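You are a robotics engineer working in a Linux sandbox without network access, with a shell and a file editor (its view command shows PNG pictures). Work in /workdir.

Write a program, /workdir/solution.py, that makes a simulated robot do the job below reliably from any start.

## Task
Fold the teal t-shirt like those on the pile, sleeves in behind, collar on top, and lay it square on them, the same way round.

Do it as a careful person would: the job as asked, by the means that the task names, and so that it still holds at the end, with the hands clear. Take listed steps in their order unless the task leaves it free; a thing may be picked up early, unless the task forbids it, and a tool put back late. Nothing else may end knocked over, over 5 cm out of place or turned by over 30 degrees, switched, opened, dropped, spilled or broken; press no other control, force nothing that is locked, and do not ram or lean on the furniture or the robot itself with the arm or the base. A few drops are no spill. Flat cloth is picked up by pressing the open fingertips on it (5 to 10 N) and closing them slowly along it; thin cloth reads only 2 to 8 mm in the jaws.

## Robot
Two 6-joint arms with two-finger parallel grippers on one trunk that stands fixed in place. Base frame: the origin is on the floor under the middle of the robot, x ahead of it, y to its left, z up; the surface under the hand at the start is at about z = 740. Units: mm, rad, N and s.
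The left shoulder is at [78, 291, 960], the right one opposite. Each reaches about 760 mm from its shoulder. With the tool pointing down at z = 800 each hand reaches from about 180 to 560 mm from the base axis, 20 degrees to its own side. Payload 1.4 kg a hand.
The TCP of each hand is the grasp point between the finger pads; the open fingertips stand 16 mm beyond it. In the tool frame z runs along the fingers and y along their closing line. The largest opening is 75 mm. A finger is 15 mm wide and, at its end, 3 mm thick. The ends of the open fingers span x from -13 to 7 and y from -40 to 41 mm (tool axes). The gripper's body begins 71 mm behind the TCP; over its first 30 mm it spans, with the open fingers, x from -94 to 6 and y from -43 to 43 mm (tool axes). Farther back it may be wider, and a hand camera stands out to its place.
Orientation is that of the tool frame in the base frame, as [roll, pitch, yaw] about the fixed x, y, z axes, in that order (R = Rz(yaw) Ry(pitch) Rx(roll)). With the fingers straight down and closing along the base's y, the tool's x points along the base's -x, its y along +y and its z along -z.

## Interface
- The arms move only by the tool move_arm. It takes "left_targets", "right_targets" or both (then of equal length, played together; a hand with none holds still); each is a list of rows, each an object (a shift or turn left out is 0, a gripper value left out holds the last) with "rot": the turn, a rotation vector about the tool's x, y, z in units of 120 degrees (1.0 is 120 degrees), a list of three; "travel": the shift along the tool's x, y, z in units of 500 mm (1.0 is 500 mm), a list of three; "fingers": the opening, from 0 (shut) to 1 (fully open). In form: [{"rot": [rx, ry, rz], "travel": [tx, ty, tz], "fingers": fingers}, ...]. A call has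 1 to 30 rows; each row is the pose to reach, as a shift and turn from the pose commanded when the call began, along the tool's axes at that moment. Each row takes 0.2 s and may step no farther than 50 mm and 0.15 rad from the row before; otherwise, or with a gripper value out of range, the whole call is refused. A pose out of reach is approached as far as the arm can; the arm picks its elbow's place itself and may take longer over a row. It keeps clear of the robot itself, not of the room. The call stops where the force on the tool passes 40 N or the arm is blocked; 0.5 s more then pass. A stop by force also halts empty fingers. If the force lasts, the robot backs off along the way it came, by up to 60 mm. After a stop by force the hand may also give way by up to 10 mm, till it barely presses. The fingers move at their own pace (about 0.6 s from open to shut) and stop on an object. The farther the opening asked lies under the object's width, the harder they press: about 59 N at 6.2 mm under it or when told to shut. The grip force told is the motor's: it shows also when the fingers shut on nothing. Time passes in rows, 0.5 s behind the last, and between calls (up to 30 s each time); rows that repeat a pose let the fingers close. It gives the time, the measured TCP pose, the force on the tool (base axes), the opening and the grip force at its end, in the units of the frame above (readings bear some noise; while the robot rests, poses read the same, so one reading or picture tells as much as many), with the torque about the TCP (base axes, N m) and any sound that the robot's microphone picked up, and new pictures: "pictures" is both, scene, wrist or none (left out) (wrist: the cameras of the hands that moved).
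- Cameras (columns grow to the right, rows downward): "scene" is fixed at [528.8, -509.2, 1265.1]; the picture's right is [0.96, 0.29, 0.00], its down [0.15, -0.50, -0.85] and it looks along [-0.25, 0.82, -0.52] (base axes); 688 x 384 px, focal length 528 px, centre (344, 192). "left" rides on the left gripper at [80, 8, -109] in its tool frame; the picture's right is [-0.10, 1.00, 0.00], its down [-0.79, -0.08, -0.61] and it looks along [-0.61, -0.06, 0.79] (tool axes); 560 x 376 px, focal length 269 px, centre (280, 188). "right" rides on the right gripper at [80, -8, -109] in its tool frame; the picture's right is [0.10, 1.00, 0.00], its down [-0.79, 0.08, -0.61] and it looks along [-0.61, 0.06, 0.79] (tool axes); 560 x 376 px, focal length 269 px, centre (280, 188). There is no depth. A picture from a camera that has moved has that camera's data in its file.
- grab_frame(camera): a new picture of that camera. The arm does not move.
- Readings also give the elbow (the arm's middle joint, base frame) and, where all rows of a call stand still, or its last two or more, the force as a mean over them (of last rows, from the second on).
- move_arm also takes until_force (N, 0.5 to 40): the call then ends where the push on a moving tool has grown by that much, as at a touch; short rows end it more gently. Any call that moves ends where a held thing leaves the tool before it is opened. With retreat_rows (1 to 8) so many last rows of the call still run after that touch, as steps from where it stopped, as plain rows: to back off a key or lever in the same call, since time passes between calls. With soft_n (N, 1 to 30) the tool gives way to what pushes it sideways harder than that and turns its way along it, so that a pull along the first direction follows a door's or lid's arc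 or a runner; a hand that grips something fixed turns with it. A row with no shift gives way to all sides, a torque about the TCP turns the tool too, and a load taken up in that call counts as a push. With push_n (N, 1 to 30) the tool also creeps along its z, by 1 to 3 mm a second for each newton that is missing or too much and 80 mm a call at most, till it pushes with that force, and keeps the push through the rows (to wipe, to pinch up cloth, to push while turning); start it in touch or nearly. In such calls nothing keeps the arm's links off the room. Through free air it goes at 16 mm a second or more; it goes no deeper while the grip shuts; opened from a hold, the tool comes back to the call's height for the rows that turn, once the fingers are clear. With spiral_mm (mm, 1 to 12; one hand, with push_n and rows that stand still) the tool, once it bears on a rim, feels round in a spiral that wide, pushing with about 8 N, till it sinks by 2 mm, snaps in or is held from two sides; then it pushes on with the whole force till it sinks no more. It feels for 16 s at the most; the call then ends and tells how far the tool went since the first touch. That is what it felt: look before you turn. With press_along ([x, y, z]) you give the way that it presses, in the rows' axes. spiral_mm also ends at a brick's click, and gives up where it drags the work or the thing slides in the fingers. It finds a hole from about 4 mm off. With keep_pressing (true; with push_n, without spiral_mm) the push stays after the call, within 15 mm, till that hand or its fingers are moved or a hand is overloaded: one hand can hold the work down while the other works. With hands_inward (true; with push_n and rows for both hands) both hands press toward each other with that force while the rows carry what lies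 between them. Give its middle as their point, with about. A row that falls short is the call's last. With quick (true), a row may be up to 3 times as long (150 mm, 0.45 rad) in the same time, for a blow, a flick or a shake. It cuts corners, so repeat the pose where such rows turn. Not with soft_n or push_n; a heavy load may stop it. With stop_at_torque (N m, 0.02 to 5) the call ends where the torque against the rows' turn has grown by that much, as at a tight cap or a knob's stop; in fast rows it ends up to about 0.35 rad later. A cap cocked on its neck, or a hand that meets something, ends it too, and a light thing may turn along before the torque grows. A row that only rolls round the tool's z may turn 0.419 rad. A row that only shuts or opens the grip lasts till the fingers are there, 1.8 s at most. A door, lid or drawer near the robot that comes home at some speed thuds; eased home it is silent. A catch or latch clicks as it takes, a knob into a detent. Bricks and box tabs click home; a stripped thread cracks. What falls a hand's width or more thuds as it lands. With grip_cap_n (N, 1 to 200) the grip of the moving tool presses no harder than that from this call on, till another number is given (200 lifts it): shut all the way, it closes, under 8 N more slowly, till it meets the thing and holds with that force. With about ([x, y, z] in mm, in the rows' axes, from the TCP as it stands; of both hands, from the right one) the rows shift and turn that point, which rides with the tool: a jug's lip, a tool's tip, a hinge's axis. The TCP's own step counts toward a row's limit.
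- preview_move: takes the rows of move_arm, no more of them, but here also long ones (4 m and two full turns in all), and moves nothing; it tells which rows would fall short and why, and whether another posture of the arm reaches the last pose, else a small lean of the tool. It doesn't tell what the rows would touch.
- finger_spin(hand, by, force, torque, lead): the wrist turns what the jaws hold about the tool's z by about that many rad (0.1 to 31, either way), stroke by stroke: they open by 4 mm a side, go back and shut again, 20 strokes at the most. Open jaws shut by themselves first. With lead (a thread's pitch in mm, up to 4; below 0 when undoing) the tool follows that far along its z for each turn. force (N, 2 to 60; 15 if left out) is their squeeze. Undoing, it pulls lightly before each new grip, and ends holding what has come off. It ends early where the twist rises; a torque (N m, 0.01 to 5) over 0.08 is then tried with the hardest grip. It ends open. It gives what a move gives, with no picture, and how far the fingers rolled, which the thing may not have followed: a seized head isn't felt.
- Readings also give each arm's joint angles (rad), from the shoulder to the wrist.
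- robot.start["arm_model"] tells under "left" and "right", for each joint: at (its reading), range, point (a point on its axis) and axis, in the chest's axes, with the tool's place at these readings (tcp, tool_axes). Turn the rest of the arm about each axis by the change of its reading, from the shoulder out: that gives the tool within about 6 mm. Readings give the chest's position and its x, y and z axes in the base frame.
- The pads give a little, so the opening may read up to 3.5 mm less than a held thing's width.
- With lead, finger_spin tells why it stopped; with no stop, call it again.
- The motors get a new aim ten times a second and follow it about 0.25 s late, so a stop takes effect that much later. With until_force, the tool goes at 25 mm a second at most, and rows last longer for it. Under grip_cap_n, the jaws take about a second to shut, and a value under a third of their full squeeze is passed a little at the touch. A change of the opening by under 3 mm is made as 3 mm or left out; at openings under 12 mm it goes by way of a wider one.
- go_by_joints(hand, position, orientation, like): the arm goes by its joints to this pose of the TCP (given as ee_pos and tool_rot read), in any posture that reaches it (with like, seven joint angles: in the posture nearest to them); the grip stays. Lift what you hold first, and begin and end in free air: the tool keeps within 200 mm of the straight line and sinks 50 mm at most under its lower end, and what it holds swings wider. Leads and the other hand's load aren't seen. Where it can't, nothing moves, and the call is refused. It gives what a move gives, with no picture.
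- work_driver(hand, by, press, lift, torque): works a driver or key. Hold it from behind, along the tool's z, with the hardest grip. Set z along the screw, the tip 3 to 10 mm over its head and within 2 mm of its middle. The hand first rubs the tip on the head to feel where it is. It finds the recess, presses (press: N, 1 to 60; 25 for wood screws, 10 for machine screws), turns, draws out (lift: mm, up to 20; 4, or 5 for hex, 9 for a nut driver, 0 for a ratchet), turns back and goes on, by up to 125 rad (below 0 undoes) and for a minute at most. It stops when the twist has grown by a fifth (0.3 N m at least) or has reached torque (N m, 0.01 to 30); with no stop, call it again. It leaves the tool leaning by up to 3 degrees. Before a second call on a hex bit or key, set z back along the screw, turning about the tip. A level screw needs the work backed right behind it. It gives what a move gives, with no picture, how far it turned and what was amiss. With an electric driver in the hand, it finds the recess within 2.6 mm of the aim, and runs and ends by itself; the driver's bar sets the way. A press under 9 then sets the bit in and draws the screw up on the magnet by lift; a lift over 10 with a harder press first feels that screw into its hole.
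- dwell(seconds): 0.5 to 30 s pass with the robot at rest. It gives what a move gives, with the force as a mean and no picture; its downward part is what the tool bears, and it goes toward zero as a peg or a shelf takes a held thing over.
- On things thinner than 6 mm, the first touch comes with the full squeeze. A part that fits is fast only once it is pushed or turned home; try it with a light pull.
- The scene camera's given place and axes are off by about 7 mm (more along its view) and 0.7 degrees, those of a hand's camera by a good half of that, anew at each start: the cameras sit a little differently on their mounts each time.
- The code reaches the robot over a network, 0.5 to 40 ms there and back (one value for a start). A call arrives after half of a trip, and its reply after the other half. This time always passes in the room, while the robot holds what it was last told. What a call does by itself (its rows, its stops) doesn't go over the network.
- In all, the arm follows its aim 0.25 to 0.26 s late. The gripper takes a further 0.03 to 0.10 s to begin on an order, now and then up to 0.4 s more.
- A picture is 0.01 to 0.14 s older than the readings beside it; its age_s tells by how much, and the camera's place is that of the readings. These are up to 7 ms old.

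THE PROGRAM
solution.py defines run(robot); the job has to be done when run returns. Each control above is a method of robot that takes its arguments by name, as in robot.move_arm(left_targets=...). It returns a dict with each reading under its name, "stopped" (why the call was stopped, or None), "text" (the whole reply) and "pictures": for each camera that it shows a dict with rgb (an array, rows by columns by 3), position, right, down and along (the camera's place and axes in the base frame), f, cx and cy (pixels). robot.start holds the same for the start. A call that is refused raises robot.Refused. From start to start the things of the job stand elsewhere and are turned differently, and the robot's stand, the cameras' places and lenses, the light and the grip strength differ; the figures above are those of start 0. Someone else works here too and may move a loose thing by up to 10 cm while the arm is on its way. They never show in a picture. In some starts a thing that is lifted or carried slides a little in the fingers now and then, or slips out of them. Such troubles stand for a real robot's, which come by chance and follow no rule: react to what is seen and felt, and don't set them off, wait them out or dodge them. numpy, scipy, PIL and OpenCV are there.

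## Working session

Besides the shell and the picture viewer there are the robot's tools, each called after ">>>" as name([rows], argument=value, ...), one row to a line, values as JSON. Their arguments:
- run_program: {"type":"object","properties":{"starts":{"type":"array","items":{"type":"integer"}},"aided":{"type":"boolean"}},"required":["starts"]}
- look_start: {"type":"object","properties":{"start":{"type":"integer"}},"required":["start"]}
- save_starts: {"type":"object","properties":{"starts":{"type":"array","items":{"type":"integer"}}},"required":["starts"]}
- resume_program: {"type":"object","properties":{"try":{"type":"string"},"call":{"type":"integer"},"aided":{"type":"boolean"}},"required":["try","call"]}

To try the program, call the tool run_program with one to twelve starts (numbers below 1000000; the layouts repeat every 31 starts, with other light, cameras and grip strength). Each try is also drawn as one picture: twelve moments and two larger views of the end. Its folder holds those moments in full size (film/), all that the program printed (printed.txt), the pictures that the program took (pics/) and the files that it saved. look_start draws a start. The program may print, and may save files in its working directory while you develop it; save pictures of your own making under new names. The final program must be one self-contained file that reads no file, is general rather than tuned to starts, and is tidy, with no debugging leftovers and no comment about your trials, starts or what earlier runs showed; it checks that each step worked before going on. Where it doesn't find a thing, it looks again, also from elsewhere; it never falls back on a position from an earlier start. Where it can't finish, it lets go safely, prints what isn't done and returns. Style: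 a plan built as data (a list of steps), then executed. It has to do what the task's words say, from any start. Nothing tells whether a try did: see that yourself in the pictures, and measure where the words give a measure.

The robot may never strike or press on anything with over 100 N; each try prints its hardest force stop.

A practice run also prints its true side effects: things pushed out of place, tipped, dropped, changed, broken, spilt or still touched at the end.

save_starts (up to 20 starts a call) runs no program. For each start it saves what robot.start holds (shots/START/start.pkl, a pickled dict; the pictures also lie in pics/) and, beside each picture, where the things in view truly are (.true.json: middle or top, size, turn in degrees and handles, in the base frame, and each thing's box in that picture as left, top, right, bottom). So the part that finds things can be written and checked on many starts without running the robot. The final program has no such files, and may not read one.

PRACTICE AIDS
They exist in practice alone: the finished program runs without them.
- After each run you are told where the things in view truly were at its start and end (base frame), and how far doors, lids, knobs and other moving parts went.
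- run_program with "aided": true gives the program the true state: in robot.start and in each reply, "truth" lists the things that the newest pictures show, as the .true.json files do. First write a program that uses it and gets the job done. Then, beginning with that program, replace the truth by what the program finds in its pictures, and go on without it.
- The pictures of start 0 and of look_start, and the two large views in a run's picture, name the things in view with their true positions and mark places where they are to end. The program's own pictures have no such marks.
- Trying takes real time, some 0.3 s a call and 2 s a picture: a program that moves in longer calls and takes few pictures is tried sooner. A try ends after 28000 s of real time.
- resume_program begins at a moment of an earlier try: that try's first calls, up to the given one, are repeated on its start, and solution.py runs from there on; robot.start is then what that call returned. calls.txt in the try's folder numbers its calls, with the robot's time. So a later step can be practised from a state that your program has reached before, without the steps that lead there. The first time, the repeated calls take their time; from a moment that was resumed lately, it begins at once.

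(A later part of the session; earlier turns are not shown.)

```bash
cd /workdir; cat p5_job.py
```

```text
# ---------------------------------------------------------------- finding and holding the shirt

WORK_SPOT, PILE_SPOT = np.array([450.0, 0.0]), np.array([410.0, -420.0])
GOOD_MATCH, FAIR_MATCH = 0.6, 0.45
TRIES = 4
EMPTY_GAP = 0.6

# How to pinch: the opening to begin with, how deep under the table to aim, the least gap of a good hold,
# and how far ahead of its first place a hand that has less tries again.
Pinch = namedtuple('Pinch', 'opening depth least asides')


class Job:
    """What is known of the shirt and the pile, and the ways to look at them and to take hold."""

    def __init__(self, robot):
        self.arms = Arms(robot)
        self.shirt = Shape(FLAT, Frame(*(WORK_SPOT - [200.0, 0.0]), 10.0))
        self.pile = self.home = None
        self.flat_views, self.close_views, self.earlier_calibration = [], [], self.arms.calibration

    def views_from(self, poses):
        if not self.arms.travel(poses, fingers=1, hold=1, pictures='both'):
            self.arms.grip(poses, 1, pictures='both')
        return self.arms.views()

    def look(self, spot, yaw=60.0, distance=300.0, height=380.0):
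        """Views of a spot from both hands, one at each side of it."""
        return self.views_from({'left': viewpoint(spot, -yaw, distance, height),
                                'right': viewpoint(spot, yaw, distance, height)})

    def look_right(self, spot, aside, distance=220.0, height=380.0):
        """Views of a spot that only the right hand gets near."""
        yaw = bearing(spot[:2] - ARM_BASE['right'][:2]) + aside
        return self.views_from({'right': viewpoint(spot, yaw, distance, height)})

    def locate(self, views, guess, others):
        """The best fit of a shape, begun where it is expected and at each flower that isn't another shape's."""
        calibration, frames = self.arms.calibration, [guess.frame]
        taken = [shape.marks()[0] for shape in others]
        for view in views:
            for _, frame in view.flowers(calibration, guess.lay.print_height):
                flower = frame.at(FLOWER_U)[:2]
                if all(np.linalg.norm(flower - other) > 60 for other in taken):
                    frames.append(frame)
                    taken.append(flower)
        fits = [fit_shape(views, guess.moved_to(frame), calibration, others)[0] for frame in frames]
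        return max(fits, key=lambda shape: (shape.match + 0.15 * (shape is fits[0])) * shape.plausible())

    def spots_shirt(self, views, guess):
        """Whether these views show the shirt lying that way; if so it is updated. Flat, it also calibrates the arms."""
        others = [self.pile] if self.pile and guess.lay != ON_PILE else []
        found = self.locate(views, guess, others)
        if found.match < (FAIR_MATCH if found.lay == ON_PILE else GOOD_MATCH) or not found.plausible():
            return False
        if found.lay == ON_PILE and flower_height(views, found, self.arms.calibration) < PILE.print_height + 12:
            return False
        if found.lay == FLAT:
            if np.linalg.norm(found.outline() - guess.outline(), axis=1).max() > 25:
                self.forget_views()
            self.flat_views += views
            found, self.arms.calibration = fit_shape(self.flat_views, found, self.earlier_calibration, others)
        self.shirt = found
        return True

    def forget_views(self):
        self.flat_views, self.earlier_calibration = [], self.arms.calibration

    def looks_for(self, guess):
        """Views of where the shirt is expected, then from elsewhere."""
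        spot = guess.middle()
        if guess.lay == ON_PILE:
            for asides, distance in (((-35, 55, 10), 220), ((-15, 35), 290)):
                yield [view for aside in asides for view in self.look_right(spot, aside, distance, 420)]
        else:
            for spot, yaw, height in ((spot, 60, 380), (spot, 25, 400), (WORK_SPOT, 45, 430)):
                yield self.look(spot, yaw, height=height)

    def finds_shirt(self, guess):
        self.forget_views()
        return any(self.spots_shirt(views, guess) for views in accumulate(self.looks_for(guess)))

    def look_again(self, guess):
        if not self.finds_shirt(guess):
            raise Trouble("the shirt doesn't lie as it should")

    def undisturbed(self, views):
        """Whether close views still show the shirt where it was."""
        shirt, calibration = self.shirt, self.arms.calibration
        if not edges_in_place(views, shirt, calibration, [self.pile]):
            return False
        return self.spots_shirt(views, shirt) if shirt.lay == FLAT else flower_in_place(views, shirt, calibration)

    def press(self, places, opening, depth):
        """Presses the fingertips on the cloth at the poses that places() gives for the shirt as it lies."""
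        arms = self.arms

        def targets():
            poses = raised(places(self.shirt), -depth)
            return raised(make_room(poses, arms.others(poses), level=True)[0], depth)

        def aloft(poses):
            return apart(raised(poses, 130), 110 * (len(poses) - 1))

        confirmed = False
        for _ in range(TRIES):
            poses = targets()
            arms.travel(aloft(poses), raised(poses, 100), fingers=opening)
            arms.move(raised(poses, 2 * HOVER), step=40.0, level=True, hold=1, pictures='wrist')
            self.close_views = arms.views()
            if self.undisturbed(self.close_views) or confirmed:
                if self.shirt.lay == BUNDLE and len(poses) == 2:
                    self.shirt = with_near_corners(self.shirt, self.close_views, arms.calibration)
                poses = targets()
                arms.trim(poses)
                if arms.set_down(poses, depth):
                    return poses
            arms.travel(raised(poses, 110), aloft(poses))
            before = self.shirt.marks()
            self.look_again(self.shirt)
            confirmed = np.linalg.norm(self.shirt.marks() - before, axis=1).max() < 10
        raise Trouble("the hands can't be set down on the cloth")

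    def pinch(self, places, how):
        """Presses and closes the fingers. A hand that holds too little cloth tries again a little aside and deeper."""
        arms = self.arms
        for _ in range(2):
            poses = slack = self.press(places, how.opening, how.depth)
            for attempt, aside in enumerate(how.asides + (None,)):
                arms.grip(slack, 0)
                slack = {hand: pose for hand, pose in poses.items() if arms.gap(hand) < how.least}
                if not slack:
                    return poses
                if aside is None:
                    break
                arms.grip(slack, how.opening)
                slack = {hand: pose + np.r_[aside * toward(pose[3]), 0, 0, 0] for hand, pose in slack.items()}
                arms.set_down(slack, how.depth + 2 * attempt + 2)
            arms.let_go(poses)
            self.look_again(self.shirt)
        raise Trouble('the fingers get no hold on the cloth')

    def carry(self, keys, step, **options):
        """Moves with cloth in the jaws, and tells whether that went through with the cloth still there."""
        self.arms.move(*keys, step=step, fingers=0, **options)
        return not self.arms.reply['stopped'] and all(self.arms.gap(hand) > EMPTY_GAP for hand in keys[0])

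    def release(self, hands, **options):
        """Lets go; a hand that still holds the cloth up lowers it first."""
        poses = {hand: self.arms.pose(hand) for hand in hands if EMPTY_GAP < self.arms.gap(hand) < 15}
        lowered = {hand: np.r_[pose[:2], TABLE + 65, pose[3:]] for hand, pose in poses.items() if pose[2] > TABLE + 75}
        if lowered:
            self.arms.move(lowered, step=15.0)
        self.arms.let_go(hands, **options)

    def perform(self, action):
        """Runs an action, which may tell how the shirt should lie after it. While it lies as before, tries again."""
        for _ in range(TRIES):
            expected = action(self)
            if expected is None or (expected is not self.shirt and self.finds_shirt(expected)):
                return
            self.look_again(self.shirt)
        raise Trouble('the shirt stays as it was')


# ---------------------------------------------------------------- the steps

def find_shirt(job):
    views = job.arms.views()
    for yaw, distance, height in ((30, 300, 400), (70, 280, 360)):
        views += job.look(WORK_SPOT, yaw, distance, height)
    seat_cameras(job.arms.calibration, views)
    if not job.spots_shirt(views, job.shirt):
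        job.look_again(job.shirt)
    job.spots_shirt(job.look(job.shirt.frame.at(280), 65, 260, 310), job.shirt)


def find_pile(job):
    """Looks for the pile with the right hand, then takes it in from two sides."""
    guess = job.pile or Shape(PILE, Frame(*(PILE_SPOT - [FLOWER_U, 0.0]), 0.0))
    middle = guess.middle()
    for spot in (middle, middle + [0, -130], middle + [0, 130], PILE_SPOT, PILE_SPOT + [0, -150], PILE_SPOT + [0, 220]):
        guess = job.locate(job.look_right(spot, 10, 270, 420), guess, [job.shirt])
        if guess.match < GOOD_MATCH:
            continue
        guess = job.locate(job.look_right(guess.middle(), -35) + job.look_right(guess.middle(), 55), guess, [job.shirt])
        if guess.match > GOOD_MATCH:
            job.pile = guess
            return
    raise Trouble("the pile can't be seen")


HEM_X, DRAG_U, DRAG_V, SKEW = 228.0, 25.0, 120.0, 10.0


def draw_near(job):
    """Drags the shirt by its hem until the fold lines are within reach.

    One that lies askew is dragged by its farther corner alone, which also sets it straighter."""
    def hem(shirt, pull=0.0, height=0.0):
        frame = shirt.frame
        return {hand: pose_at(frame.at(DRAG_U, side * DRAG_V, height) - [pull, 0, 0], frame.angle)
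                for hand, side in zip(HANDS, SIDES) if side * frame.angle < SKEW}

    def way():
        return np.mean([pose[0] for pose in hem(job.shirt).values()]) - HEM_X - DRAG_U

    for _ in range(TRIES):
        if way() < 25:
            return
        job.press(hem, 0.3, 9)
        shirt, pull = job.shirt, max(way(), 0) + 8
        job.arms.move(hem(shirt, pull, -9), step=12.0, level=True, hold=1)
        job.arms.move(hem(shirt, pull - 8, 30), hem(shirt, pull - 20, 110), step=30.0)
        job.look_again(shirt.moved_to(shirt.frame._replace(x=shirt.frame.x - pull)))
    if way() > 50:
        raise Trouble("the shirt doesn't follow the hands")


# Where a side's fold line is pinched, as u and v at the hem and at the shoulder. The first crease rolls
# outward while the second is made. The lower half is folded narrower, so that the upper half covers it.
FIRST_LINE, SECOND_LINE = ((30.0, 77.0), (392.0, 79.0)), ((30.0, 77.0), (392.0, 85.0))
SIDE_PINCH = Pinch(0.55, 18.0, 1.9, (5.0, -3.0, 9.0))
# The way of that line: inward, height, roll.
SIDE_UP = ((15, 70, 0), (70, 150, 0), (150, 190, 0))
SIDE_DOWN = ((150, 160, 12), (60, 75, 25), (10, 40, 25))
SIDE_OUT = ((0, 30, 25), (-15, 8, 25))


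def fold_side(job, side, line, landing):
    """Lifts a fold line until the flap hangs, and lays it down outward over the flap in the frame landing() gives."""
    (hem_u, hem_v), (shoulder_u, shoulder_v) = line
    far, near = HANDS[::side]

    def hands(frame, inward=0.0, height=0.0, roll=0.0, stretch=3.0, tilt=20.0):
        shoulder = frame.at(shoulder_u + stretch, side * (shoulder_v - inward), height)
        hem = frame.at(hem_u - stretch, side * (hem_v - inward), height)
        return {far: pose_at(shoulder, frame.angle, tilt, -side * roll), near: pose_at(hem, frame.angle, -8, -side * roll / 2)}

    tilt = job.pinch(lambda shirt: hands(shirt.frame, stretch=0), SIDE_PINCH)[far][4]
    start, end = job.shirt.frame, landing(job.shirt.frame)
    up, down, out = ([hands(frame, *key, tilt=tilt) for key in keys]
                     for frame, keys in ((start, SIDE_UP), (start, SIDE_DOWN), (end, SIDE_OUT)))
    if job.carry(up, 30.0, hold=2):
        job.carry(down + out, 22.0, hold=1)
    job.release(HANDS)
    return Shape(ONE_SIDE[side] if job.shirt.lay == FLAT else STRIP, end)


def fold_first_side(job):
    """Folds the side behind that leaves both folds within easy reach, and sets the shirt straight in laying it down."""
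    def landing(frame, side):
        return Frame(HEM_X, side * max(0, *(side * frame.at(u)[1] for u, _ in FIRST_LINE)), 0.0)

    def reach(frame, side, v):
        return np.linalg.norm((frame.at(FIRST_LINE[1][0], side * v) - ARM_BASE[HANDS[::side][0]])[:2])

    def strain(side):
        end = landing(job.shirt.frame, side)
        return max(reach(job.shirt.frame, side, 80), reach(end, -side, 60)) + abs(end.y) / 4

    side = min(SIDES, key=strain)
    return fold_side(job, side, FIRST_LINE, lambda start: landing(start, side))


def fold_second_side(job):
    return fold_side(job, -job.shirt.lay.folded[0], SECOND_LINE, lambda start: start)


HALF_PINCH, HALF_SHARE = Pinch(0.62, 15.0, 3.0, (5.0, -3.0, 9.0)), 0.452
# The way of the pinched middle line: ahead, height, roll.
HALF_UP = ((8, 50, 0), (30, 95, 0), (75, 138, 0), (135, 160, 0))
HALF_OVER = ((-25, 165, 10), (-65, 142, 15))
HALF_DOWN = ((-105, 90, 20), (-128, 40, 30), (-140, 14, 30))


def fold_in_half(job):
    """Lifts the strip's middle, carries it ahead, then draws it back over the lower half, which turns under."""
    def hands(shirt, ahead=0.0, height=0.0, roll=0.0, inset=17.0):
        box, length, width = shirt.box()
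        u = length * (HALF_SHARE - 0.5) + ahead
        return {hand: pose_at(box.at(u, side * (width / 2 - inset), height), box.angle - 90 * side, 35, side * roll)
                for hand, side in zip(HANDS, SIDES)}

    job.pinch(hands, HALF_PINCH)
    strip = job.shirt
    for keys, step, hold in ((HALF_UP, 30.0, 1), (HALF_OVER, 35.0, 0), (HALF_DOWN, 25.0, 1)):
        if not job.carry([hands(strip, *key, inset=14) for key in keys], step, hold=hold):
            break
    job.release(HANDS)
    return Shape(BUNDLE, Frame(*strip.frame.at(HALF_DOWN[-1][0] - 15)[:2], strip.frame.angle))


PARKED = {'left': pose_at([380.0, 380.0, 980.0], -20, 15), 'right': pose_at([380.0, -480.0, 1000.0], -10, 15)}
STAGING, LINE_UP = Frame(665.0, -50.0, 5.0), 275.0
SLIDE_U, SLIDE_YAW, SLIDE_DEPTH, SLIDE_LAG = -35.0, 25.0, 5.0, 14.0


def park(job, hands=HANDS):
    job.arms.travel({hand: PARKED[hand] for hand in hands}, fingers=1)


def slide_ahead(job):
    """Slides the folded shirt forward, which leaves room for the pile between it and the robot."""
    def hand(box, ahead=0.0, height=0.0):
        return {'right': pose_at(box.at(SLIDE_U + ahead, 0.0, height), box.angle + SLIDE_YAW, 15)}

    goal = STAGING
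    while room_between(goal, job.pile.box()[0]) < 30:
        goal = goal._replace(y=goal.y + 10)
    for _ in range(TRIES):
        if miss(job.shirt.box()[0], goal, (20, 30, 9)) < 1:
            return
        park(job, ['left'])
        job.press(lambda shirt: hand(shirt.box()[0]), 1.0, SLIDE_DEPTH)
        start = job.shirt.box()[0]
        job.arms.move(hand(goal, SLIDE_LAG * np.sign(goal.x - start.x), -SLIDE_DEPTH), step=12.0, level=True, hold=1)
        job.arms.let_go(['right'], 50.0, 70.0)
        job.look_again(job.shirt.carried(start, goal))
    raise Trouble("the folded shirt doesn't follow the hand")


SKIM, TILT_RISE = 5.0, 0.11


def push(job, stroke, poses, opening):
    """Makes a stroke with the fingertips just over the table, which they feel for first. Tells where the pile should be then."""
    arms, share = job.arms, 0.0
    standing_off, *pushing, leaving = poses

    def right(pose, height):
        return raised({'right': pose}, height)

    park(job, ['left'])
    arms.travel(right(standing_off, 200), right(standing_off, 110), fingers=opening)
    for start in (standing_off, 2 * standing_off - pushing[0]):
        arms.move(right(start, 55), right(start, 8), step=14.0, level=True)
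        arms.move(right(start, -14), step=5.0, level=True, hold=1)
        floor = arms.pose('right')[2] - TABLE
        if floor < 10:
            skimming = [right(pose, floor + TILT_RISE * (pose[4] - start[4]) + SKIM - ride(before, pose))
                        for before, pose in zip(poses, pushing)]
            arms.move(right(start, floor + SKIM + 5), *skimming, step=14.0, level=True)
            reached = arms.pose('right')
            share = np.argmin([np.linalg.norm((pose - reached)[:2]) for pose in pushing]) / (len(pushing) - 1)
            arms.move(right(reached + leaving - pushing[-1], 12), level=True)
            break
        arms.move(right(start, 55), level=True)
    arms.travel(right(arms.pose('right'), 170))
    return stroke.box(share)


def steer_pile(job, goal, tolerance):
    """Pushes the pile to a goal stroke by stroke, and looks after each where it has got to."""
    loaded = job.shirt.lay == ON_PILE
    obstacle, lean = (None, 0) if loaded else (job.shirt.box()[0], 32)
    for _ in range(2 * TRIES):
        start = job.pile.box()[0]
        stroke = miss(start, goal, tolerance) > 1 and next_stroke(start, goal, tolerance, obstacle, lean)
        if not stroke:
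            break
        end = push(job, *stroke)
        if loaded:
            before = job.shirt.box()[0]
            job.look_again(job.shirt.carried(start, end))
            job.pile = job.pile.carried(before, job.shirt.box()[0])
        else:
            job.pile = job.pile.carried(start, end)
            find_pile(job)
    if miss(job.pile.box()[0], goal, tolerance) > 2:
        raise Trouble("the pile doesn't follow the hand")


def fetch_pile(job):
    """Brings the pile into line with the folded shirt, where both hands reach it."""
    job.home, box = job.home or job.pile.box()[0], job.shirt.box()[0]
    steer_pile(job, Frame(*box.at(-LINE_UP)[:2], box.angle), (20, 12, 6))


EDGE_PINCH, EDGE_U = Pinch(0.62, 15.0, 1.8, (3.0, 8.0, -3.0)), 9.0
LAND_U, LAND_TURN = 9.0, -2.3
# The way of the pinched edge, first from where it lay and then from where it lands: ahead, height, roll.
EDGE_UP = ((0, 45, 5), (-8, 135, 15))
EDGE_OVER = ((170, 145, 20), (90, 150, 22))
EDGE_DOWN = ((35, 107, 25), (10, 77, 27), (0, 56, 27))


def lay_on_pile(job):
    """Lifts the folded edge by its corners and draws the shirt over the pile."""
    def edge(box, ahead=0.0, swing=0.0):
        return Frame(*box.at(ahead - job.shirt.box()[1] / 2)[:2], box.angle + swing)

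    def hands(frame, ahead=0.0, height=0.0, roll=0.0, inset=14.0):
        corners = edge(job.shirt.box()[0]).to_local(job.shirt.outline()[[0, -1]])
        return {hand: pose_at(frame.at(u + EDGE_U + ahead, v - side * inset, height), frame.angle - 90 * side, 33, side * roll)
                for hand, side, (u, v) in zip(HANDS, SIDES, corners)}

    job.pinch(lambda shirt: hands(edge(shirt.box()[0]), inset=17), EDGE_PINCH)
    if not edges_in_place(job.close_views, job.pile, job.arms.calibration, [job.shirt], 30):
        job.release(HANDS)
        find_pile(job)
        fetch_pile(job)
        return job.shirt
    start, end = edge(job.shirt.box()[0]), edge(job.pile.box()[0], LAND_U, LAND_TURN)
    if job.carry([hands(start, *key) for key in EDGE_UP], 20.0) and job.carry([hands(end, *key) for key in EDGE_OVER], 20.0):
        job.arms.trim(HANDS)
        job.carry([hands(end, *key) for key in EDGE_DOWN], 15.0, hold=1)
    job.release(HANDS)
    park(job, ['left'])
    return Shape(ON_PILE, job.pile.frame)


def put_pile_back(job):
    steer_pile(job, job.home, (28, 22, 15))


def check_result(job):
    (shirt, *size), (pile, *model) = job.shirt.box(), job.pile.box()
    if miss(shirt, pile, (25, 25, 12)) > 1 or np.abs(np.subtract(size, model)).max() > 25:
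        raise Trouble("the shirt isn't square with the pile")


PLAN = [
    ('find the shirt', find_shirt),
    ('find the pile', find_pile),
    ('draw the shirt within reach', draw_near),
    ('fold the first side and sleeve behind', fold_first_side),
    ('fold the second side and sleeve behind', fold_second_side),
    ('fold the lower half behind', fold_in_half),
    ('slide the folded shirt ahead', slide_ahead),
    ('see where the pile is now', find_pile),
    ('bring the pile within reach of both hands', fetch_pile),
    ('lay the shirt on the pile', lay_on_pile),
    ('put the pile back in its place', put_pile_back),
    ('take the hands away', park),
    ('see that the shirt lies square on the pile', check_result),
]


def execute(job, plan):
    for index, (_, action) in enumerate(plan):
        try:
            job.perform(action)
        except (Trouble, job.arms.robot.Refused) as trouble:
            low = [hand for hand in HANDS if job.arms.pose(hand)[2] < TABLE + 200]
            with suppress(job.arms.robot.Refused):
                if low:
                    job.release(low)
            print(f"Stopped, as {trouble}. Not done: {'; '.join(name for name, _ in plan[index:])}.")
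            return


def run(robot):
    execute(Job(robot), PLAN)
```

```bash
cd /workdir; cat p1_arm.py; cat p3_move.py
```

```text
"""Fold a t-shirt like those on the pile and lay it square on them.

The shirt lies face up. Each fold is made by pinching the fold line with both hands, lifting it and
laying it down over the hanging flap, which so ends up behind. The right hand then takes the folded
shirt by its right edge and draws it onto the pile.

Units are mm and degrees. A hand's pose is [x, y, z, yaw, tilt, roll]: the place of its fingertips,
its heading, and how far the fingers lean toward that heading and to the left of it.
On a shirt, u runs from the hem to the collar and v from its middle line to the left.
"""
from collections import namedtuple
from contextlib import suppress
from itertools import accumulate

import cv2
import numpy as np
from scipy.optimize import least_squares
from scipy.spatial.transform import Rotation

TABLE = 740.0
UP = np.array([0.0, 0.0, 1.0])
HANDS = ('left', 'right')


class Trouble(Exception):
    """A step did not work and can't be put right."""


# ---------------------------------------------------------------- geometry

def toward(angle):
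    return np.array([np.cos(np.radians(angle)), np.sin(np.radians(angle)), 0.0])


def bearing(vector):
    return np.degrees(np.arctan2(vector[1], vector[0]))


def wrap(angle):
    return (angle + 180) % 360 - 180


def turn(rotation_vector):
    return Rotation.from_rotvec(np.radians(rotation_vector)).as_matrix()


def turn_between(start, end):
    return np.degrees(Rotation.from_matrix(end @ start.T).as_rotvec())


class Frame(namedtuple('Frame', 'x y angle')):
    """Axes u and v that lie on the table."""

    def at(self, u, v=0.0, height=0.0):
        return np.array([self.x, self.y, TABLE + height]) + u * toward(self.angle) + v * toward(self.angle + 90)

    def axes(self):
        return np.array([toward(self.angle)[:2], toward(self.angle + 90)[:2]])

    def to_world(self, points):
        return np.asarray(points) @ self.axes() + [self.x, self.y]

    def to_local(self, points):
        return (np.asarray(points)[..., :2] - [self.x, self.y]) @ self.axes().T


# ---------------------------------------------------------------- the arms' build

ARM_BASE = {'left': np.array([60.0, 300.0, 960.0]), 'right': np.array([60.0, -300.0, 960.0])}
UPPER_ARM, FOREARM, ELBOW_KINK, WRIST_LINK = 264.0, 252.2, 0.24, 74.0
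FINGERTIP = np.array([-3.0, 0.0, 16.0])
WRIST = np.array([-44.0, 0.0, -166.4])
CAMERA = np.array([80.0, 0.0, -109.0])
FINGERS_DOWN = np.diag([-1.0, 1.0, -1.0])
# Balls that cover an arm: link (tool, wrist, forearm, upper arm), centre in the link's axes, radius.
BALLS = np.array([
    [0, -4, 37, 1, 22], [0, -4, -37, 1, 22], [0, -81, 52, -60, 26], [0, -81, -52, -60, 26],
    [0, -1, 59, -54, 19], [0, -1, -59, -54, 19], [0, -43, 0, -155, 43], [0, 90, 0, -121, 21],
    [1, -3, 0, -9, 46], [1, -66, 0, -4, 49], [1, -2, 0, -69, 61],
    [2, -8, 0, 221, 55], [2, -24, 0, 163, 46], [2, -51, 0, 25, 93], [3, 3, 0, 172, 55]], float)
HAND_BALLS = 11
CLEARANCE = 15.0


def pose_at(point, yaw, tilt=0.0, roll=0.0):
    return np.r_[point, yaw, tilt, roll].astype(float)


def raised(poses, height):
    return {hand: pose + np.r_[height * UP, 0, 0, 0] for hand, pose in poses.items()}


def apart(poses, distance):
    """The poses shifted each to its hand's own side."""
    return {hand: pose + [0, np.sign(ARM_BASE[hand][1]) * distance, 0, 0, 0, 0] for hand, pose in poses.items()}


def tool_of(pose):
    """The TCP and the tool's axes for a pose."""
    axes = Rotation.from_euler('ZXY', [pose[3], pose[5], -pose[4]], degrees=True).as_matrix() @ FINGERS_DOWN
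    return pose[:3] - axes @ FINGERTIP, axes


def pose_of(tcp, axes):
    yaw, roll, pitch = Rotation.from_matrix(axes @ FINGERS_DOWN).as_euler('ZXY', degrees=True)
    return pose_at(tcp + axes @ FINGERTIP, yaw, -pitch, roll)


class Posture:
    """How an arm stands when its tool is at a given place."""

    def __init__(self, hand, tcp, axes):
        wrist, base = tcp + axes @ WRIST, ARM_BASE[hand]
        out = toward(bearing(wrist - base))
        across = np.array([-out[1], out[0], 0.0])

        def link(origin, lean):
            sin, cos = np.sin(lean), np.cos(lean)
            return np.array([out * cos - UP * sin, across, out * sin + UP * cos, origin]).T

        pitch = np.arctan2(axes[:, 2] @ out, axes[2, 2]) % (2 * np.pi)
        last = link(wrist, pitch)
        shoulder, knuckle = base + 20 * out, wrist - WRIST_LINK * last[:, 2]
        span = knuckle - shoulder
        length = np.linalg.norm(span)
        bend = np.arccos(np.clip((length ** 2 - UPPER_ARM ** 2 - FOREARM ** 2) / (2 * UPPER_ARM * FOREARM), -1, 1))
        lean = np.arctan2(span @ out, span[2]) - np.arctan2(FOREARM * np.sin(bend), UPPER_ARM + FOREARM * np.cos(bend))
        upper = link(shoulder, lean)
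        elbow = shoulder + UPPER_ARM * upper[:, 2]
        spin = np.arctan2(np.linalg.det([last[:, 0], axes[:, 0], axes[:, 2]]), last[:, 0] @ axes[:, 0])
        self.links = np.array([np.c_[axes, tcp], last, link(elbow, lean + bend), upper])
        self.joints = [(UP, base), (across, shoulder), (across, elbow), (across, knuckle),
                       (last[:, 0], wrist), (axes[:, 2], wrist)]
        self.slack = min(UPPER_ARM + FOREARM - length, 200 * min(
            lean + 1.5, 3.05 - bend - ELBOW_KINK, 1.536 - abs(pitch - lean - bend - ELBOW_KINK),
            1.53 - abs(np.arcsin(axes[:, 2] @ across)), 2.06 - abs(spin)))

    def balls(self):
        return np.einsum('kij,kj->ki', self.links[BALLS[:, 0].astype(int)], np.c_[BALLS[:, 1:4], np.ones(len(BALLS))])


def clearances(poses):
    """Room left to the joints' ends, the trunk, the table and the other arm."""
    room, balls, radius = [], [], BALLS[:, 4]
    for hand, pose in poses.items():
        posture = Posture(hand, *tool_of(pose))
        balls.append(posture.balls())
        x, y, z = balls[-1][:HAND_BALLS].T
        outside = np.c_[x - 154, abs(y) - 427, z - 854]
        beam = np.linalg.norm(np.maximum(outside, 0), axis=1) + np.minimum(outside.max(1), 0)
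        column = np.linalg.norm([x - 44, abs(y) - 300, np.maximum(z - 968, 0)], axis=0) - 63
        room += [posture.slack, (np.minimum(beam, column) - radius[:HAND_BALLS]).min(),
                 (z - radius[:HAND_BALLS])[2:].min() - TABLE + 40]
    if len(balls) == 2:
        room.append((np.linalg.norm(balls[0][:, None] - balls[1], axis=-1) - radius - radius[:, None]).min() + 11)
    return np.array(room)


def make_room(poses, others, shift=False, guess=None, level=False):
    """The nearest poses that leave room, and the change made.

    The hands are turned; with shift they are also moved, and with level they keep their roll."""
    hands = list(poses)
    wanted = np.array([poses[hand] for hand in hands])
    first = 0 if shift else 3
    weights = np.tile([0.03, 0.03, 0.03, 0.2, 0.1, 3.0 if level else 0.15][first:], len(hands))

    def changed(change):
        return dict(zip(hands, wanted + np.pad(change.reshape(len(hands), -1), ((0, 0), (first, 0)))))

    def lack(change):
        return np.minimum(clearances({**others, **changed(change)}) - CLEARANCE, 0)

    change = np.zeros(len(weights))
    if lack(change).any():
        offset = 5.0  # keeps the solver's first steps from being tiny
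        change = least_squares(lambda x: np.r_[weights * (x - offset), lack(x - offset)],
                               (change if guess is None else guess) + offset,
                               xtol=1e-3, ftol=1e-3, max_nfev=30).x - offset
    return changed(change), change


# ---------------------------------------------------------------- how far the readings are off

SEAT_SHIFT, SEAT_TURN = 2.6, 0.2


def _swing(axis, pivot, point):
    return np.r_[np.radians(np.cross(axis, point - pivot)), axis]


def _slide(direction):
    return np.r_[direction, 0.0, 0.0, 0.0]


def error_modes(hand, tcp, axes, point, camera=False):
    """Ways in which an arm differs from its readings, each at its usual size.

    A column tells how a point that rides on the tool shifts and turns. The first is the arm's flex
    under its own weight; then come offsets of the joints and the base, slow drifts across the table,
    and the seat of the camera."""
    joints = Posture(hand, tcp, axes).joints
    home = ARM_BASE[hand] + [420.0, 0.0, -170.0]
    home_joints = Posture(hand, home, FINGERS_DOWN).joints

    def flex(index, load):
        axis, pivot = joints[index]
        return _swing(axis, pivot, point) * (np.cross(UP, load - pivot) @ axis) / 300

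    mass = tcp - 100 * axes[:, 2]
    modes = [0.56 * flex(1, joints[2][1]) + 0.33 * flex(2, mass) + 1.08 * flex(3, mass) + 2.34 * flex(4, mass)
             + _swing(np.array([0.0, -0.5, 0.0]), ARM_BASE[hand], point) + _slide([2.0, 0.0, -2.0])]
    modes += [0.35 * flex(3, mass), 0.5 * flex(4, mass)]
    for size, joint, at_home in zip((0.4, 0.4, 0.3, 2.2, 2.0, 2.0), joints, home_joints):
        modes.append(size * (_swing(*joint, point) - _slide(_swing(*at_home, home)[:3])))
    for axis in np.eye(3):
        modes += [3 * _slide(axis), 0.3 * _swing(axis, ARM_BASE[hand], point), 0.3 * _swing(axis, tcp, point)]
        for distance in (tcp - [420.0, 0.0, 950.0]) / 200:
            modes += [0.12 * distance * _swing(axis, tcp, point), 1.2 * distance * _slide(axis)]
    modes += [camera * SEAT_SHIFT * _slide(axis) for axis in axes.T]
    modes += [camera * SEAT_TURN * _swing(axis, point, point) for axis in axes.T]
    return np.array(modes).T


MODES = 42
SCENE_MODES = np.diag([5.0, 5.0, 5.0, 0.45, 0.45, 0.45])
UNKNOWNS = {'left': slice(0, MODES), 'right': slice(MODES, 2 * MODES), 'scene': slice(2 * MODES, 2 * MODES + 6)}


class Calibration:
    """A Gaussian belief about the errors of both arms and of the scene camera."""

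    def __init__(self):
        self.mean = np.zeros(2 * MODES + 6)
        self.precision = np.eye(len(self.mean))
        for flex in (0, MODES):
            self.mean[flex], self.precision[flex, flex] = 1.0, 50.0

    def observe(self, jacobian, values, noise):
        self.precision = self.precision + jacobian.T @ jacobian / noise ** 2
        self.mean = self.mean + np.linalg.solve(self.precision, jacobian.T @ (values - jacobian @ self.mean) / noise ** 2)

    def adjust(self, hand, pose, sign):
        """The true pose for one that is read (sign 1), or the reading for a true one (sign -1)."""
        tcp, axes = tool_of(pose)
        error = sign * error_modes(hand, tcp, axes, tcp) @ self.mean[UNKNOWNS[hand]]
        return pose_of(tcp + error[:3], turn(error[3:]) @ axes)


# ---------------------------------------------------------------- moving

ROW_SHIFT, ROW_TURN, ROWS_PER_CALL = 49.0, 8.45, 30
HOVER, FULL_GAP = 22.0, 75.0


class Arms:
    """Moves the hands through true poses, allowing for the arms' errors and for how they trail."""

    def __init__(self, robot):
        self.robot, self.reply = robot, robot.start
        self.calibration = Calibration()
        self.command = {hand: self.reading(hand) for hand in HANDS}
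        self.lag = {hand: np.zeros(6) for hand in HANDS}

    def reading(self, hand):
        return pose_of(*read_tool(self.reply, hand))

    def pose(self, hand):
        return self.calibration.adjust(hand, self.reading(hand), 1)

    def gap(self, hand):
        return self.reply[hand + '_finger_gap']

    def views(self):
        return [View(name, self.reply) for name in self.reply.get('pictures') or {}]

    def trim(self, hands):
        """Takes the hands' present lag behind their command into the moves that follow."""
        for hand in hands:
            self.lag[hand] = self.reading(hand) - self.command[hand]

    def others(self, hands):
        return {hand: pose for hand, pose in self.command.items() if hand not in hands}

    def move(self, *keys, step=25.0, shift=False, level=False, hold=0, **options):
        """Goes through the keys, each a pose for the same hands. Tells whether it got to the last."""
        hands = list(keys[0])
        others, change = self.others(hands), None
        path, last = [{hand: self.command[hand] for hand in hands}], self.command
        for key in keys:
            key = {hand: self.calibration.adjust(hand, key[hand], -1) - self.lag[hand] for hand in hands}
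            key = make_room(key, others, shift, level=level)[0]
            ways = np.array([key[hand] - last[hand] for hand in hands])
            count = int(max(np.linalg.norm(ways[:, :3], axis=1).max() / step, np.linalg.norm(ways[:, 3:], axis=1).max() / 7.5)) + 1
            for share in np.arange(1, count + 1) / count:
                poses = {hand: last[hand] + share * way for hand, way in zip(hands, ways)}
                poses, change = make_room(poses, others, shift, change, level)
                path += split_step(path[-1], poses)
            last = key
        return self.play(path[1:] + path[-1:] * hold, **options)

    def grip(self, hands, opening, **options):
        return self.play([{hand: self.command[hand] for hand in hands}], fingers=opening, **options)

    def play(self, path, fingers=None, pictures=None, **options):
        for first in range(0, len(path), ROWS_PER_CALL):
            part = path[first:first + ROWS_PER_CALL]
            call = {hand + '_targets': [row(self.command[hand], poses[hand], fingers) for poses in part] for hand in part[0]}
            if pictures and first + ROWS_PER_CALL >= len(path):
                call['pictures'] = pictures
            self.reply = self.robot.move_arm(**call, **options)
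            if self.reply['stopped'] or 'out of reach' in self.reply['text']:
                self.command.update({hand: self.reading(hand) for hand in part[0]})
                return False
            self.command.update(part[-1])
        return True

    def travel(self, *keys, **options):
        """A move through free air, which may give way to the robot itself."""
        for hand in keys[0]:
            self.lag[hand] = np.zeros(6)
        return self.move(*keys, step=45.0, shift=True, **options)

    def set_down(self, poses, depth):
        """Presses the fingertips on these places by aiming so deep below them."""
        self.move(raised(poses, HOVER), step=14.0, level=True, hold=1)
        self.trim(poses)
        return self.move(raised(poses, -depth), step=14.0, level=True, hold=1)

    def let_go(self, hands, back=30.0, rise=90.0):
        """Opens the fingers a little and draws them out of the cloth along their length."""
        self.grip(hands, min(1.0, max(0.3, *(self.gap(hand) / FULL_GAP for hand in hands))))
        drawn = {}
        for hand in hands:
            pose = self.calibration.adjust(hand, self.command[hand] + self.lag[hand], 1)
            drawn[hand] = pose - np.r_[back * tool_of(pose)[1][:, 2], 0, 0, 0]
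        self.move(drawn, step=20.0)
        self.move(raised(drawn, rise), step=40.0, shift=True)


def row(start, pose, fingers):
    (origin, axes), (tcp, turned) = tool_of(start), tool_of(pose)
    target = {'travel': ((tcp - origin) @ axes / 500).tolist(), 'rot': (turn_between(axes, turned) @ axes / 120).tolist()}
    return target if fingers is None else {**target, 'fingers': float(fingers)}


def split_step(start, end):
    """The poses from start to end in steps that one row may take."""
    size = 0.0
    for hand in end:
        (origin, axes), (tcp, turned) = tool_of(start[hand]), tool_of(end[hand])
        size = max(size, np.linalg.norm(tcp - origin) / ROW_SHIFT, np.linalg.norm(turn_between(axes, turned)) / ROW_TURN)
    count = 1 if size < 1 else int(1.2 * size) + 1
    return [{hand: start[hand] + (end[hand] - start[hand]) * (index + 1) / count for hand in end} for index in range(count)]


def viewpoint(spot, yaw, distance=300.0, height=380.0):
    """The pose from which a hand's camera has a spot in the part of its picture that the fingers leave free."""
    pose = pose_at(np.zeros(3), yaw, np.degrees(np.arctan2(distance, height)) - 19)
    camera = np.r_[spot[:2], TABLE + height] - distance * toward(yaw)
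    pose[:3] = camera - tool_of(pose)[1] @ (CAMERA - FINGERTIP)
    return pose
```

```bash
cd /workdir; cat p2_eye.py
```

```text
# ---------------------------------------------------------------- pictures

FLOWER_U, FLOWER_AREA = 323.6, 3950.0
LEAF = np.array([-54.6, -11.0])
FINGER_ENDS = np.array([[5.2, -39.4, 16.0], [5.2, 39.4, 16.0]])


class View:
    """One picture, reduced to the cloth's edges against the wood and to the colours of its print."""

    def __init__(self, name, reply):
        picture = reply['pictures'][name]
        self.name = name
        self.place = np.array(picture['position'], float)
        self.axes = Rotation.from_matrix(np.array([picture[key] for key in ('right', 'down', 'along')]).T).as_matrix()
        self.focal, self.centre = picture['f'], np.array([picture['cx'], picture['cy']])
        self.modes = SCENE_MODES if name == 'scene' else error_modes(name, *read_tool(reply, name), self.place, True)
        red, green, blue = cv2.GaussianBlur(picture['rgb'].astype('f4'), (0, 0), 1.0).transpose(2, 0, 1)
        self._find_edges(red, green, blue)
        self._find_print(red, green, blue)
        self.fingertips = None
        if name != 'scene' and reply[name + '_finger_gap'] > 74:
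            self.fingertips = self._find_fingertips(picture['rgb'], *read_tool(reply, name))

    def _rays(self, pixels):
        return np.c_[(pixels + 0.5 - self.centre) / self.focal, np.ones(len(pixels))]

    def _find_edges(self, red, green, blue):
        cool = (green + blue) / 2 - red
        share = 2 * cool / (red + green + blue + 15)
        teal = (share > 0.2) & (green > 0.8 * blue) & (blue > 0.7 * green)
        wood = (share < -0.14) & (green > 1.08 * blue) & (red > green)
        rims = cv2.findContours((cool > 0).astype('u1'), cv2.RETR_LIST, cv2.CHAIN_APPROX_NONE)[0]
        pixels = np.vstack([np.zeros((0, 2), int)] + [rim[::3, 0] for rim in rims if len(rim) > 40])
        pixels = pixels[((pixels > 4) & (pixels < np.array(cool.shape[::-1]) - 5)).all(1)]

        def sample(image, at):
            return image[np.rint(at[:, 1]).astype(int), np.rint(at[:, 0]).astype(int)]

        slope = np.stack([sample(part, pixels) for part in np.gradient(cool)[::-1]], 1)
        steep = np.linalg.norm(slope, axis=1) + 1e-6
        inward = slope / steep[:, None]
        good = sample(teal, pixels + 4 * inward) & sample(wood, pixels - 4 * inward) & (steep > 2)
        pixels = pixels - inward * np.clip(sample(cool, pixels) / steep, 0, 1.5)[:, None]
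        self.edge_rays = self._rays(pixels[good])
        outward = np.c_[-inward[good], (inward[good] * self.edge_rays[:, :2]).sum(1)]
        self.edge_normals = outward / np.linalg.norm(outward, axis=1)[:, None]

    def _find_print(self, red, green, blue):
        total = red + green + blue + 15
        pink = ((red - green) / total > 0.015) & ((blue - green) / total > -0.02)
        pink = cv2.morphologyEx(pink.astype('u1'), cv2.MORPH_OPEN, np.ones((3, 3)))
        leafy = ((green - blue) / total > 0.045) & ((green - red) / total > -0.012) & (red > 0.95 * blue)
        grey = np.ptp([red, green, blue], axis=0) < 0.09 * total
        self.blooms, self.prints = [], []
        for rim in cv2.findContours(pink, cv2.RETR_EXTERNAL, cv2.CHAIN_APPROX_NONE)[0]:
            if len(rim) < 40:
                continue
            self.blooms.append(self._rays(rim[:, 0]))
            bloom = cv2.drawContours(np.zeros_like(pink), [rim], 0, 1, -1)
            light = np.median(green[bloom > 0])
            reach = cv2.distanceTransform(1 - bloom, cv2.DIST_L2, 3) < 0.4 * np.ptp(rim[:, 0], axis=0).max()
            labels = cv2.connectedComponents((leafy & (green > 0.7 * light)).astype('u1'))[1]
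            near = labels[reach & (labels > 0)]
            if not len(near):
                continue
            leaf = labels == np.bincount(near).argmax()
            around = cv2.dilate(bloom | leaf, np.ones((9, 9))) > 0
            border = around[[0, -1]].any() or around[:, [0, -1]].any()
            if not border and (around & grey & (green < 0.55 * light)).sum() < 5:
                self.prints.append((self.blooms[-1], self._rays(np.argwhere(leaf)[:, ::-1])))

    def _find_fingertips(self, rgb, tcp, axes):
        """Where the open fingers' ends seem to lie in the tool's x and y, or None."""
        seat, into_tool, found = (self.place - tcp) @ axes, axes.T @ self.axes, []
        for end in FINGER_ENDS:
            ray = (end - seat) @ into_tool
            left, top = np.rint(ray[:2] / ray[2] * self.focal + self.centre).astype(int) - 24
            window = cv2.resize(rgb[top:top + 49, left:left + 49].astype('f4'), None, fx=3, fy=3)
            colour = np.ptp(cv2.GaussianBlur(window, (0, 0), 1.5), axis=2)
            grey = cv2.morphologyEx((colour < 0.55 * np.median(colour[:40])).astype('u1'), cv2.MORPH_OPEN, np.ones((7, 7)))
            count, labels, sizes, _ = cv2.connectedComponentsWithStats(grey)
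            if count < 2:
                return None
            rows, columns = np.nonzero(labels == 1 + sizes[1:, cv2.CC_STAT_AREA].argmax())
            apex = (np.array([[columns[rows < rows.min() + 6].mean(), rows.min()]]) - 1) / 3 + [left, top]
            ray = into_tool @ self._rays(apex)[0]
            found.append(seat[:2] + ray[:2] * (end[2] - seat[2]) / ray[2])
        return np.array(found)

    def corrected(self, calibration):
        return self.moved(self.modes @ calibration.mean[UNKNOWNS[self.name]])

    def moved(self, error):
        return self.place + error[:3], turn(error[3:]) @ self.axes

    def flowers(self, calibration, height):
        """The flowers that show whole, taken to lie at this height: their rays and the frames they stand for."""
        place, axes = self.corrected(calibration)
        found = []
        for rim, leaf in self.prints:
            bloom = cv2.moments(cast(place, rim @ axes.T, TABLE + height)[0].astype('f4'))
            if not 0.6 < bloom['m00'] / FLOWER_AREA < 1.5:
                continue
            middle = np.array([bloom['m10'], bloom['m01']]) / bloom['m00']
            points, depth = cast(place, leaf @ axes.T, TABLE + height)
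            leaf = np.average(points, axis=0, weights=depth ** 3)
            if not 0.8 < np.linalg.norm(leaf - middle) / np.linalg.norm(LEAF) < 1.2:
                continue
            rays = (np.c_[[middle, leaf], [TABLE + height] * 2] - place) @ axes
            angle = wrap(bearing(leaf - middle) - bearing(LEAF))
            found.append((rays / rays[:, 2:], Frame(*(middle - FLOWER_U * toward(angle)[:2]), angle)))
        return found


def seat_cameras(calibration, views):
    """Learns how the hands' cameras sit from where they show the fingertips."""
    for hand in HANDS:
        seen = [view.fingertips for view in views if view.name == hand and view.fingertips is not None]
        if len(seen) < 3:
            continue
        rays = np.repeat(FINGER_ENDS - CAMERA, 2, 0)
        shifts = np.c_[np.tile(np.eye(2), (2, 1)), -rays[range(4), [0, 1, 0, 1]] / rays[:, 2]]
        jacobian = np.zeros((4, len(calibration.mean)))
        jacobian[:, UNKNOWNS[hand]][:, -6:] = np.c_[SEAT_SHIFT * shifts, SEAT_TURN * np.radians(np.cross(rays, shifts))]
        calibration.observe(jacobian, (FINGER_ENDS[:, :2] - np.median(seen, axis=0)).ravel(), 0.8)


def read_tool(reply, hand):
    return np.array(reply[hand + '_ee_pos'], float), Rotation.from_euler('xyz', reply[hand + '_tool_rot']).as_matrix()


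def cast(place, rays, level):
    """Where rays from a place meet a level, and their depth there."""
    depth = (level - place[2]) / np.minimum(rays[:, 2], -1e-3)
    return place[:2] + depth[:, None] * rays[:, :2], depth


# ---------------------------------------------------------------- the shirt's shape

BODY_HALF, CREASE = 166.5, 90.0
SLEEVE = [(262.6, 166.3), (247.3, 203.5), (335.7, 260.0), (345.7, 250.6), (401.7, 152.4)]
COLLAR = [(436.5, 66.0), (449.6, 53.0), (441.0, 41.0), (435.5, 20.0)]
NECK_U, COLLAR_U, SHOULDER_SLOPE = 434.0, 446.0, 0.403
SIDES = LEFT, RIGHT = 1, -1

# How the shirt lies: which sides are folded behind, the u of its near end, how thick it is, how round its
# edges are, how high its print lies, and how far its near end and its print may be from where they are expected.
Lay = namedtuple('Lay', 'folded end thickness radius print_height end_doubt print_doubt')
FLAT = Lay((), 0.0, 4.0, 2.0, 4.0, 0.1, 6.0)
ONE_SIDE = {side: Lay((side,), 0.0, 10.0, 5.0, 14.0, 6.0, 4.0) for side in SIDES}
STRIP = Lay(SIDES, 4.0, 16.0, 8.0, 22.0, 8.0, 3.0)
BUNDLE = Lay(SIDES, 208.0, 26.0, 11.0, 30.0, 20.0, 3.0)
PILE = Lay(SIDES, 217.0, 36.0, 8.0, 36.0, 8.0, 3.0)
ON_PILE = Lay(SIDES, 212.0, 62.0, 11.0, 64.0, 5.0, 2.0)


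class Shape:
    """A shirt's outline on the table.

    Its numbers are the frame of the hem's middle and, for the left and the right side, the u of the
    near end and the crease's distance from the middle line at the near end and at the shoulder."""

    def __init__(self, lay, frame):
        self.lay = lay
        self.numbers = np.r_[frame, [lay.end, CREASE, CREASE] * 2].astype(float)
        self.match = 0.0

    def with_numbers(self, numbers):
        shape = Shape(self.lay, self.frame)
        shape.numbers = np.array(numbers)
        return shape

    def moved_to(self, frame):
        return self.with_numbers(np.r_[frame, self.numbers[3:]])

    def carried(self, start, end):
        """The shape, moved along with a frame that goes from start to end."""
        return self.moved_to(Frame(*end.to_world(start.to_local(self.frame.at(0))), self.frame.angle + end.angle - start.angle))

    @property
    def frame(self):
        return Frame(*self.numbers[:3])

    def side(self, side):
        return self.numbers[3:6] if side == LEFT else self.numbers[6:9]

    def crease(self, side, u):
        end, near, far = self.side(side)
        return near + (far - near) * (u - end) / (428.0 - end)

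    def outline(self):
        """Its corners, clockwise from the near left one."""
        halves = []
        for side in SIDES:
            end, near, far = self.side(side)
            if side in self.lay.folded:
                corners = [(end, near), (COLLAR[0][0] - SHOULDER_SLOPE * (far - COLLAR[0][1]), far)]
            else:
                corners = [(end, BODY_HALF)] + SLEEVE
            halves.append(np.array(corners + COLLAR) * [1, side])
        return self.frame.to_world(np.vstack([halves[0], [(NECK_U, 0.0)], halves[1][::-1]]))

    def marks(self):
        return self.frame.to_world([(FLOWER_U, 0.0), LEAF + (FLOWER_U, 0.0)])

    def middle(self):
        return self.frame.at((self.lay.end + COLLAR_U) / 2)[:2]

    def doubt(self):
        return np.r_[200.0, 200.0, 30.0, np.tile([self.lay.end_doubt, 20.0, 20.0], 2)]

    def plausible(self):
        """Whether its creases and its near end are about where this way of lying has them."""
        ends = [self.side(side)[0] - self.lay.end for side in SIDES]
        creases = [self.side(side)[1:].mean() - CREASE for side in self.lay.folded]
        return np.abs(ends + creases).max() < 45

    def box(self):
        """The frame at the middle of a shirt with both sides folded, along its creases; its length and width."""
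        (left_end, left_near, left_far), (right_end, right_near, right_far) = self.side(LEFT), self.side(RIGHT)
        near = self.frame.at((left_end + right_end) / 2, (left_near - right_near) / 2)
        far = self.frame.at(COLLAR_U, (left_far - right_far) / 2)
        width = (left_near + left_far + right_near + right_far) / 2
        return Frame(*(near + far)[:2] / 2, bearing(far - near)), np.linalg.norm(far - near), width


def edge_points(view, place, axes, lay):
    """A view's edges as points of the outline, allowing for its thickness and roundness."""
    rays, normals = view.edge_rays @ axes.T, view.edge_normals @ axes.T
    level = TABLE + np.where(normals[:, 2] > 0, lay.thickness - lay.radius, lay.radius) + lay.radius * normals[:, 2]
    points, depth = cast(place, rays, level)
    flat = np.linalg.norm(normals[:, :2], axis=1)[:, None]
    return points + normals[:, :2] / flat * lay.radius * (1 - flat), normals[:, :2] / flat, rays, depth


def nearest_edges(points, facing, outline):
    """For each point the nearest edge that faces the same way: its index, the place on it, its normal, the distance."""
    steps = np.roll(outline, -1, 0) - outline
    lengths = np.linalg.norm(steps, axis=1) + 1e-9
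    normals = np.c_[-steps[:, 1], steps[:, 0]] / lengths[:, None]
    offsets = points[:, None] - outline
    along = np.clip((offsets * steps).sum(2) / lengths ** 2, 0, 1)
    distance = np.linalg.norm(offsets - along[..., None] * steps, axis=2) + 1e3 * (facing @ normals.T < 0.6)
    edge, each = distance.argmin(1), np.arange(len(points))
    return edge, along[each, edge], normals[edge], distance[each, edge]


def fit_shape(views, guess, calibration, others):
    """Fits a shape, and the cameras' errors with it, to the views. Gives the shape and the new calibration.

    Edges that belong to the other shapes are left out. The shape's match is the share of the edges
    near it that lie on its outline."""
    count, shared = len(guess.numbers), len(calibration.mean)
    own = np.tile([0.7, 0.7, 0.7, 0.15, 0.15, 0.15], len(views))
    start = np.r_[guess.numbers, calibration.mean, 0 * own]
    prior = np.diag(np.r_[guess.doubt(), np.ones(shared), own] ** -2.0)
    belief = slice(count, count + shared)
    prior[belief, belief] = calibration.precision
    state, lay = start.copy(), guess.lay
    flowers = [view.flowers(calibration, lay.print_height) for view in views]
    usable = [clear_of(view, calibration, others) for view in views]
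    for scale in (30, 20, 12, 8, 5, 3, 3, 2, 2, 2):
        shape = guess.with_numbers(state[:count])
        outline, marks = shape.outline(), shape.marks()
        nudged = [shape.with_numbers(shape.numbers + 0.01 * step) for step in np.eye(count)]
        outline_slope = np.stack([other.outline() - outline for other in nudged], -1) / 0.01
        marks_slope = np.stack([other.marks() - marks for other in nudged], -1) / 0.01
        hessian, gradient, gaps = prior.copy(), prior @ (state - start), []
        for index, view in enumerate(views):
            columns = np.r_[np.arange(shared)[UNKNOWNS[view.name]] + count, count + shared + 6 * index + np.arange(6)]
            modes = np.c_[view.modes, np.eye(6)]
            place, axes = view.moved(modes @ state[columns])
            points, facing, rays, depth = (part[usable[index]] for part in edge_points(view, place, axes, lay))
            edge, along, normals, gap = nearest_edges(points, facing, outline)
            gaps.append(gap)
            misses = ((points - outline[edge]) * normals).sum(1)
            along = along[:, None, None]
            slopes = (1 - along) * outline_slope[edge] + along * np.roll(outline_slope, -1, 0)[edge]
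            noise = np.hypot(1.5 * depth / view.focal * np.linalg.norm(rays, axis=1) / -rays[:, 2], 2 + lay.radius / 2)
            weights = (gap < max(3 * scale, 15)) / (noise ** 2 * (1 + (gap / max(scale, lay.radius / 2)) ** 2))
            for flower, frame in flowers[index]:
                if np.linalg.norm(frame.at(FLOWER_U)[:2] - marks[0]) < 70:
                    flower = np.repeat(flower @ axes.T, 2, 0)
                    seen, far = cast(place, flower, TABLE + lay.print_height)
                    rays, depth = np.r_[rays, flower], np.r_[depth, far]
                    normals, misses = np.r_[normals, np.eye(2), np.eye(2)], np.r_[misses, (seen[::2] - marks).ravel()]
                    slopes = np.r_[slopes, np.repeat(marks_slope, 2, 0)]
                    weights = np.r_[weights, [lay.print_doubt ** -2.0] * 4]
            shifts = np.c_[normals, -(normals * rays[:, :2]).sum(1) / rays[:, 2]]
            by_camera = np.c_[shifts, np.radians(np.cross(depth[:, None] * rays, shifts))]
            jacobian = np.c_[-np.einsum('ni,nik->nk', normals, slopes), by_camera @ modes]
            columns = np.r_[np.arange(count), columns]
            hessian[np.ix_(columns, columns)] += jacobian.T @ (weights[:, None] * jacobian)
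            gradient[columns] += jacobian.T @ (weights * misses)
        state -= np.linalg.solve(hessian, gradient)
    shape, gaps = guess.with_numbers(state[:count]), np.concatenate(gaps)
    shape.match = (gaps < 6 + lay.radius / 2).sum() / ((gaps < 120).sum() + 10)
    learned = Calibration()
    learned.mean, learned.precision = state[belief], np.linalg.inv(np.linalg.inv(hessian)[belief, belief])
    return shape, learned


def clear_of(view, calibration, shapes):
    """Which of a view's edges are near enough to use and belong to none of these shapes."""
    place, axes = view.corrected(calibration)
    rays = view.edge_rays @ axes.T
    clear = rays[:, 2] < -0.3 * np.linalg.norm(rays, axis=1)
    for shape in shapes:
        points, facing = edge_points(view, place, axes, shape.lay)[:2]
        clear &= nearest_edges(points, facing, shape.outline())[3] > 18
    return clear


def edges_in_place(views, shape, calibration, others, slack=12.0):
    """Whether most of the edges in these views lie on the shape's outline."""
    gaps = []
    for view in views:
        clear = clear_of(view, calibration, others)
        points, facing = edge_points(view, *view.corrected(calibration), shape.lay)[:2]
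        gaps += list(nearest_edges(points[clear], facing[clear], shape.outline())[3])
    return len(gaps) > 30 and np.median(gaps) < slack


def flower_in_place(views, shape, calibration):
    """Whether one of these views shows a good part of the shape's flower where it should be."""
    for view in views:
        place, axes = view.corrected(calibration)
        for rays in view.blooms:
            rim = cast(place, rays @ axes.T, TABLE + shape.lay.print_height)[0]
            large = cv2.contourArea(rim.astype('f4')) > 0.3 * FLOWER_AREA
            if large and np.linalg.norm(rim - shape.marks()[0], axis=1).max() < 64:
                return True
    return False


def flower_height(views, shape, calibration):
    """How high above the table these views show the shape's flower; as expected unless two of them show it."""
    equations = []
    for view in views:
        place, axes = view.corrected(calibration)
        for rays, frame in view.flowers(calibration, shape.lay.print_height):
            if np.linalg.norm(frame.at(FLOWER_U)[:2] - shape.marks()[0]) < 70:
                slope = (axes @ rays[0])[:2] / (axes @ rays[0])[2]
                equations += list(np.c_[np.eye(2), -slope, place[:2] + slope * (TABLE - place[2])])
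    if len(equations) < 4:
        return shape.lay.print_height
    equations = np.array(equations)
    return np.linalg.lstsq(equations[:, :3], equations[:, 3], rcond=None)[0][2]


def with_near_corners(shape, views, calibration):
    """The folded shape with each near corner as the hand over it sees it, as the lower half may stand out farther on."""
    shape = shape.with_numbers(shape.numbers)
    for view in views:
        side = SIDES[HANDS.index(view.name)]
        corner = shape.side(side)
        points, facing = edge_points(view, *view.corrected(calibration), shape.lay)[:2]
        u, v = (shape.frame.to_local(points) * [1, side]).T
        ahead, outward = (facing @ shape.frame.axes().T * [1, side]).T
        on_end = (ahead < -0.7) & (abs(u - corner[0]) < 22) & (abs(v - corner[1] + 35) < 22)
        if on_end.sum() > 2:
            corner[0] = np.median(u[on_end])
        on_side = (outward > 0.7) & (abs(u - corner[0] - 22) < 14) & (abs(v - corner[1] + 5) < 28)
        if on_side.sum() > 2:
            corner[1] = np.median(v[on_side])
    return shape
```

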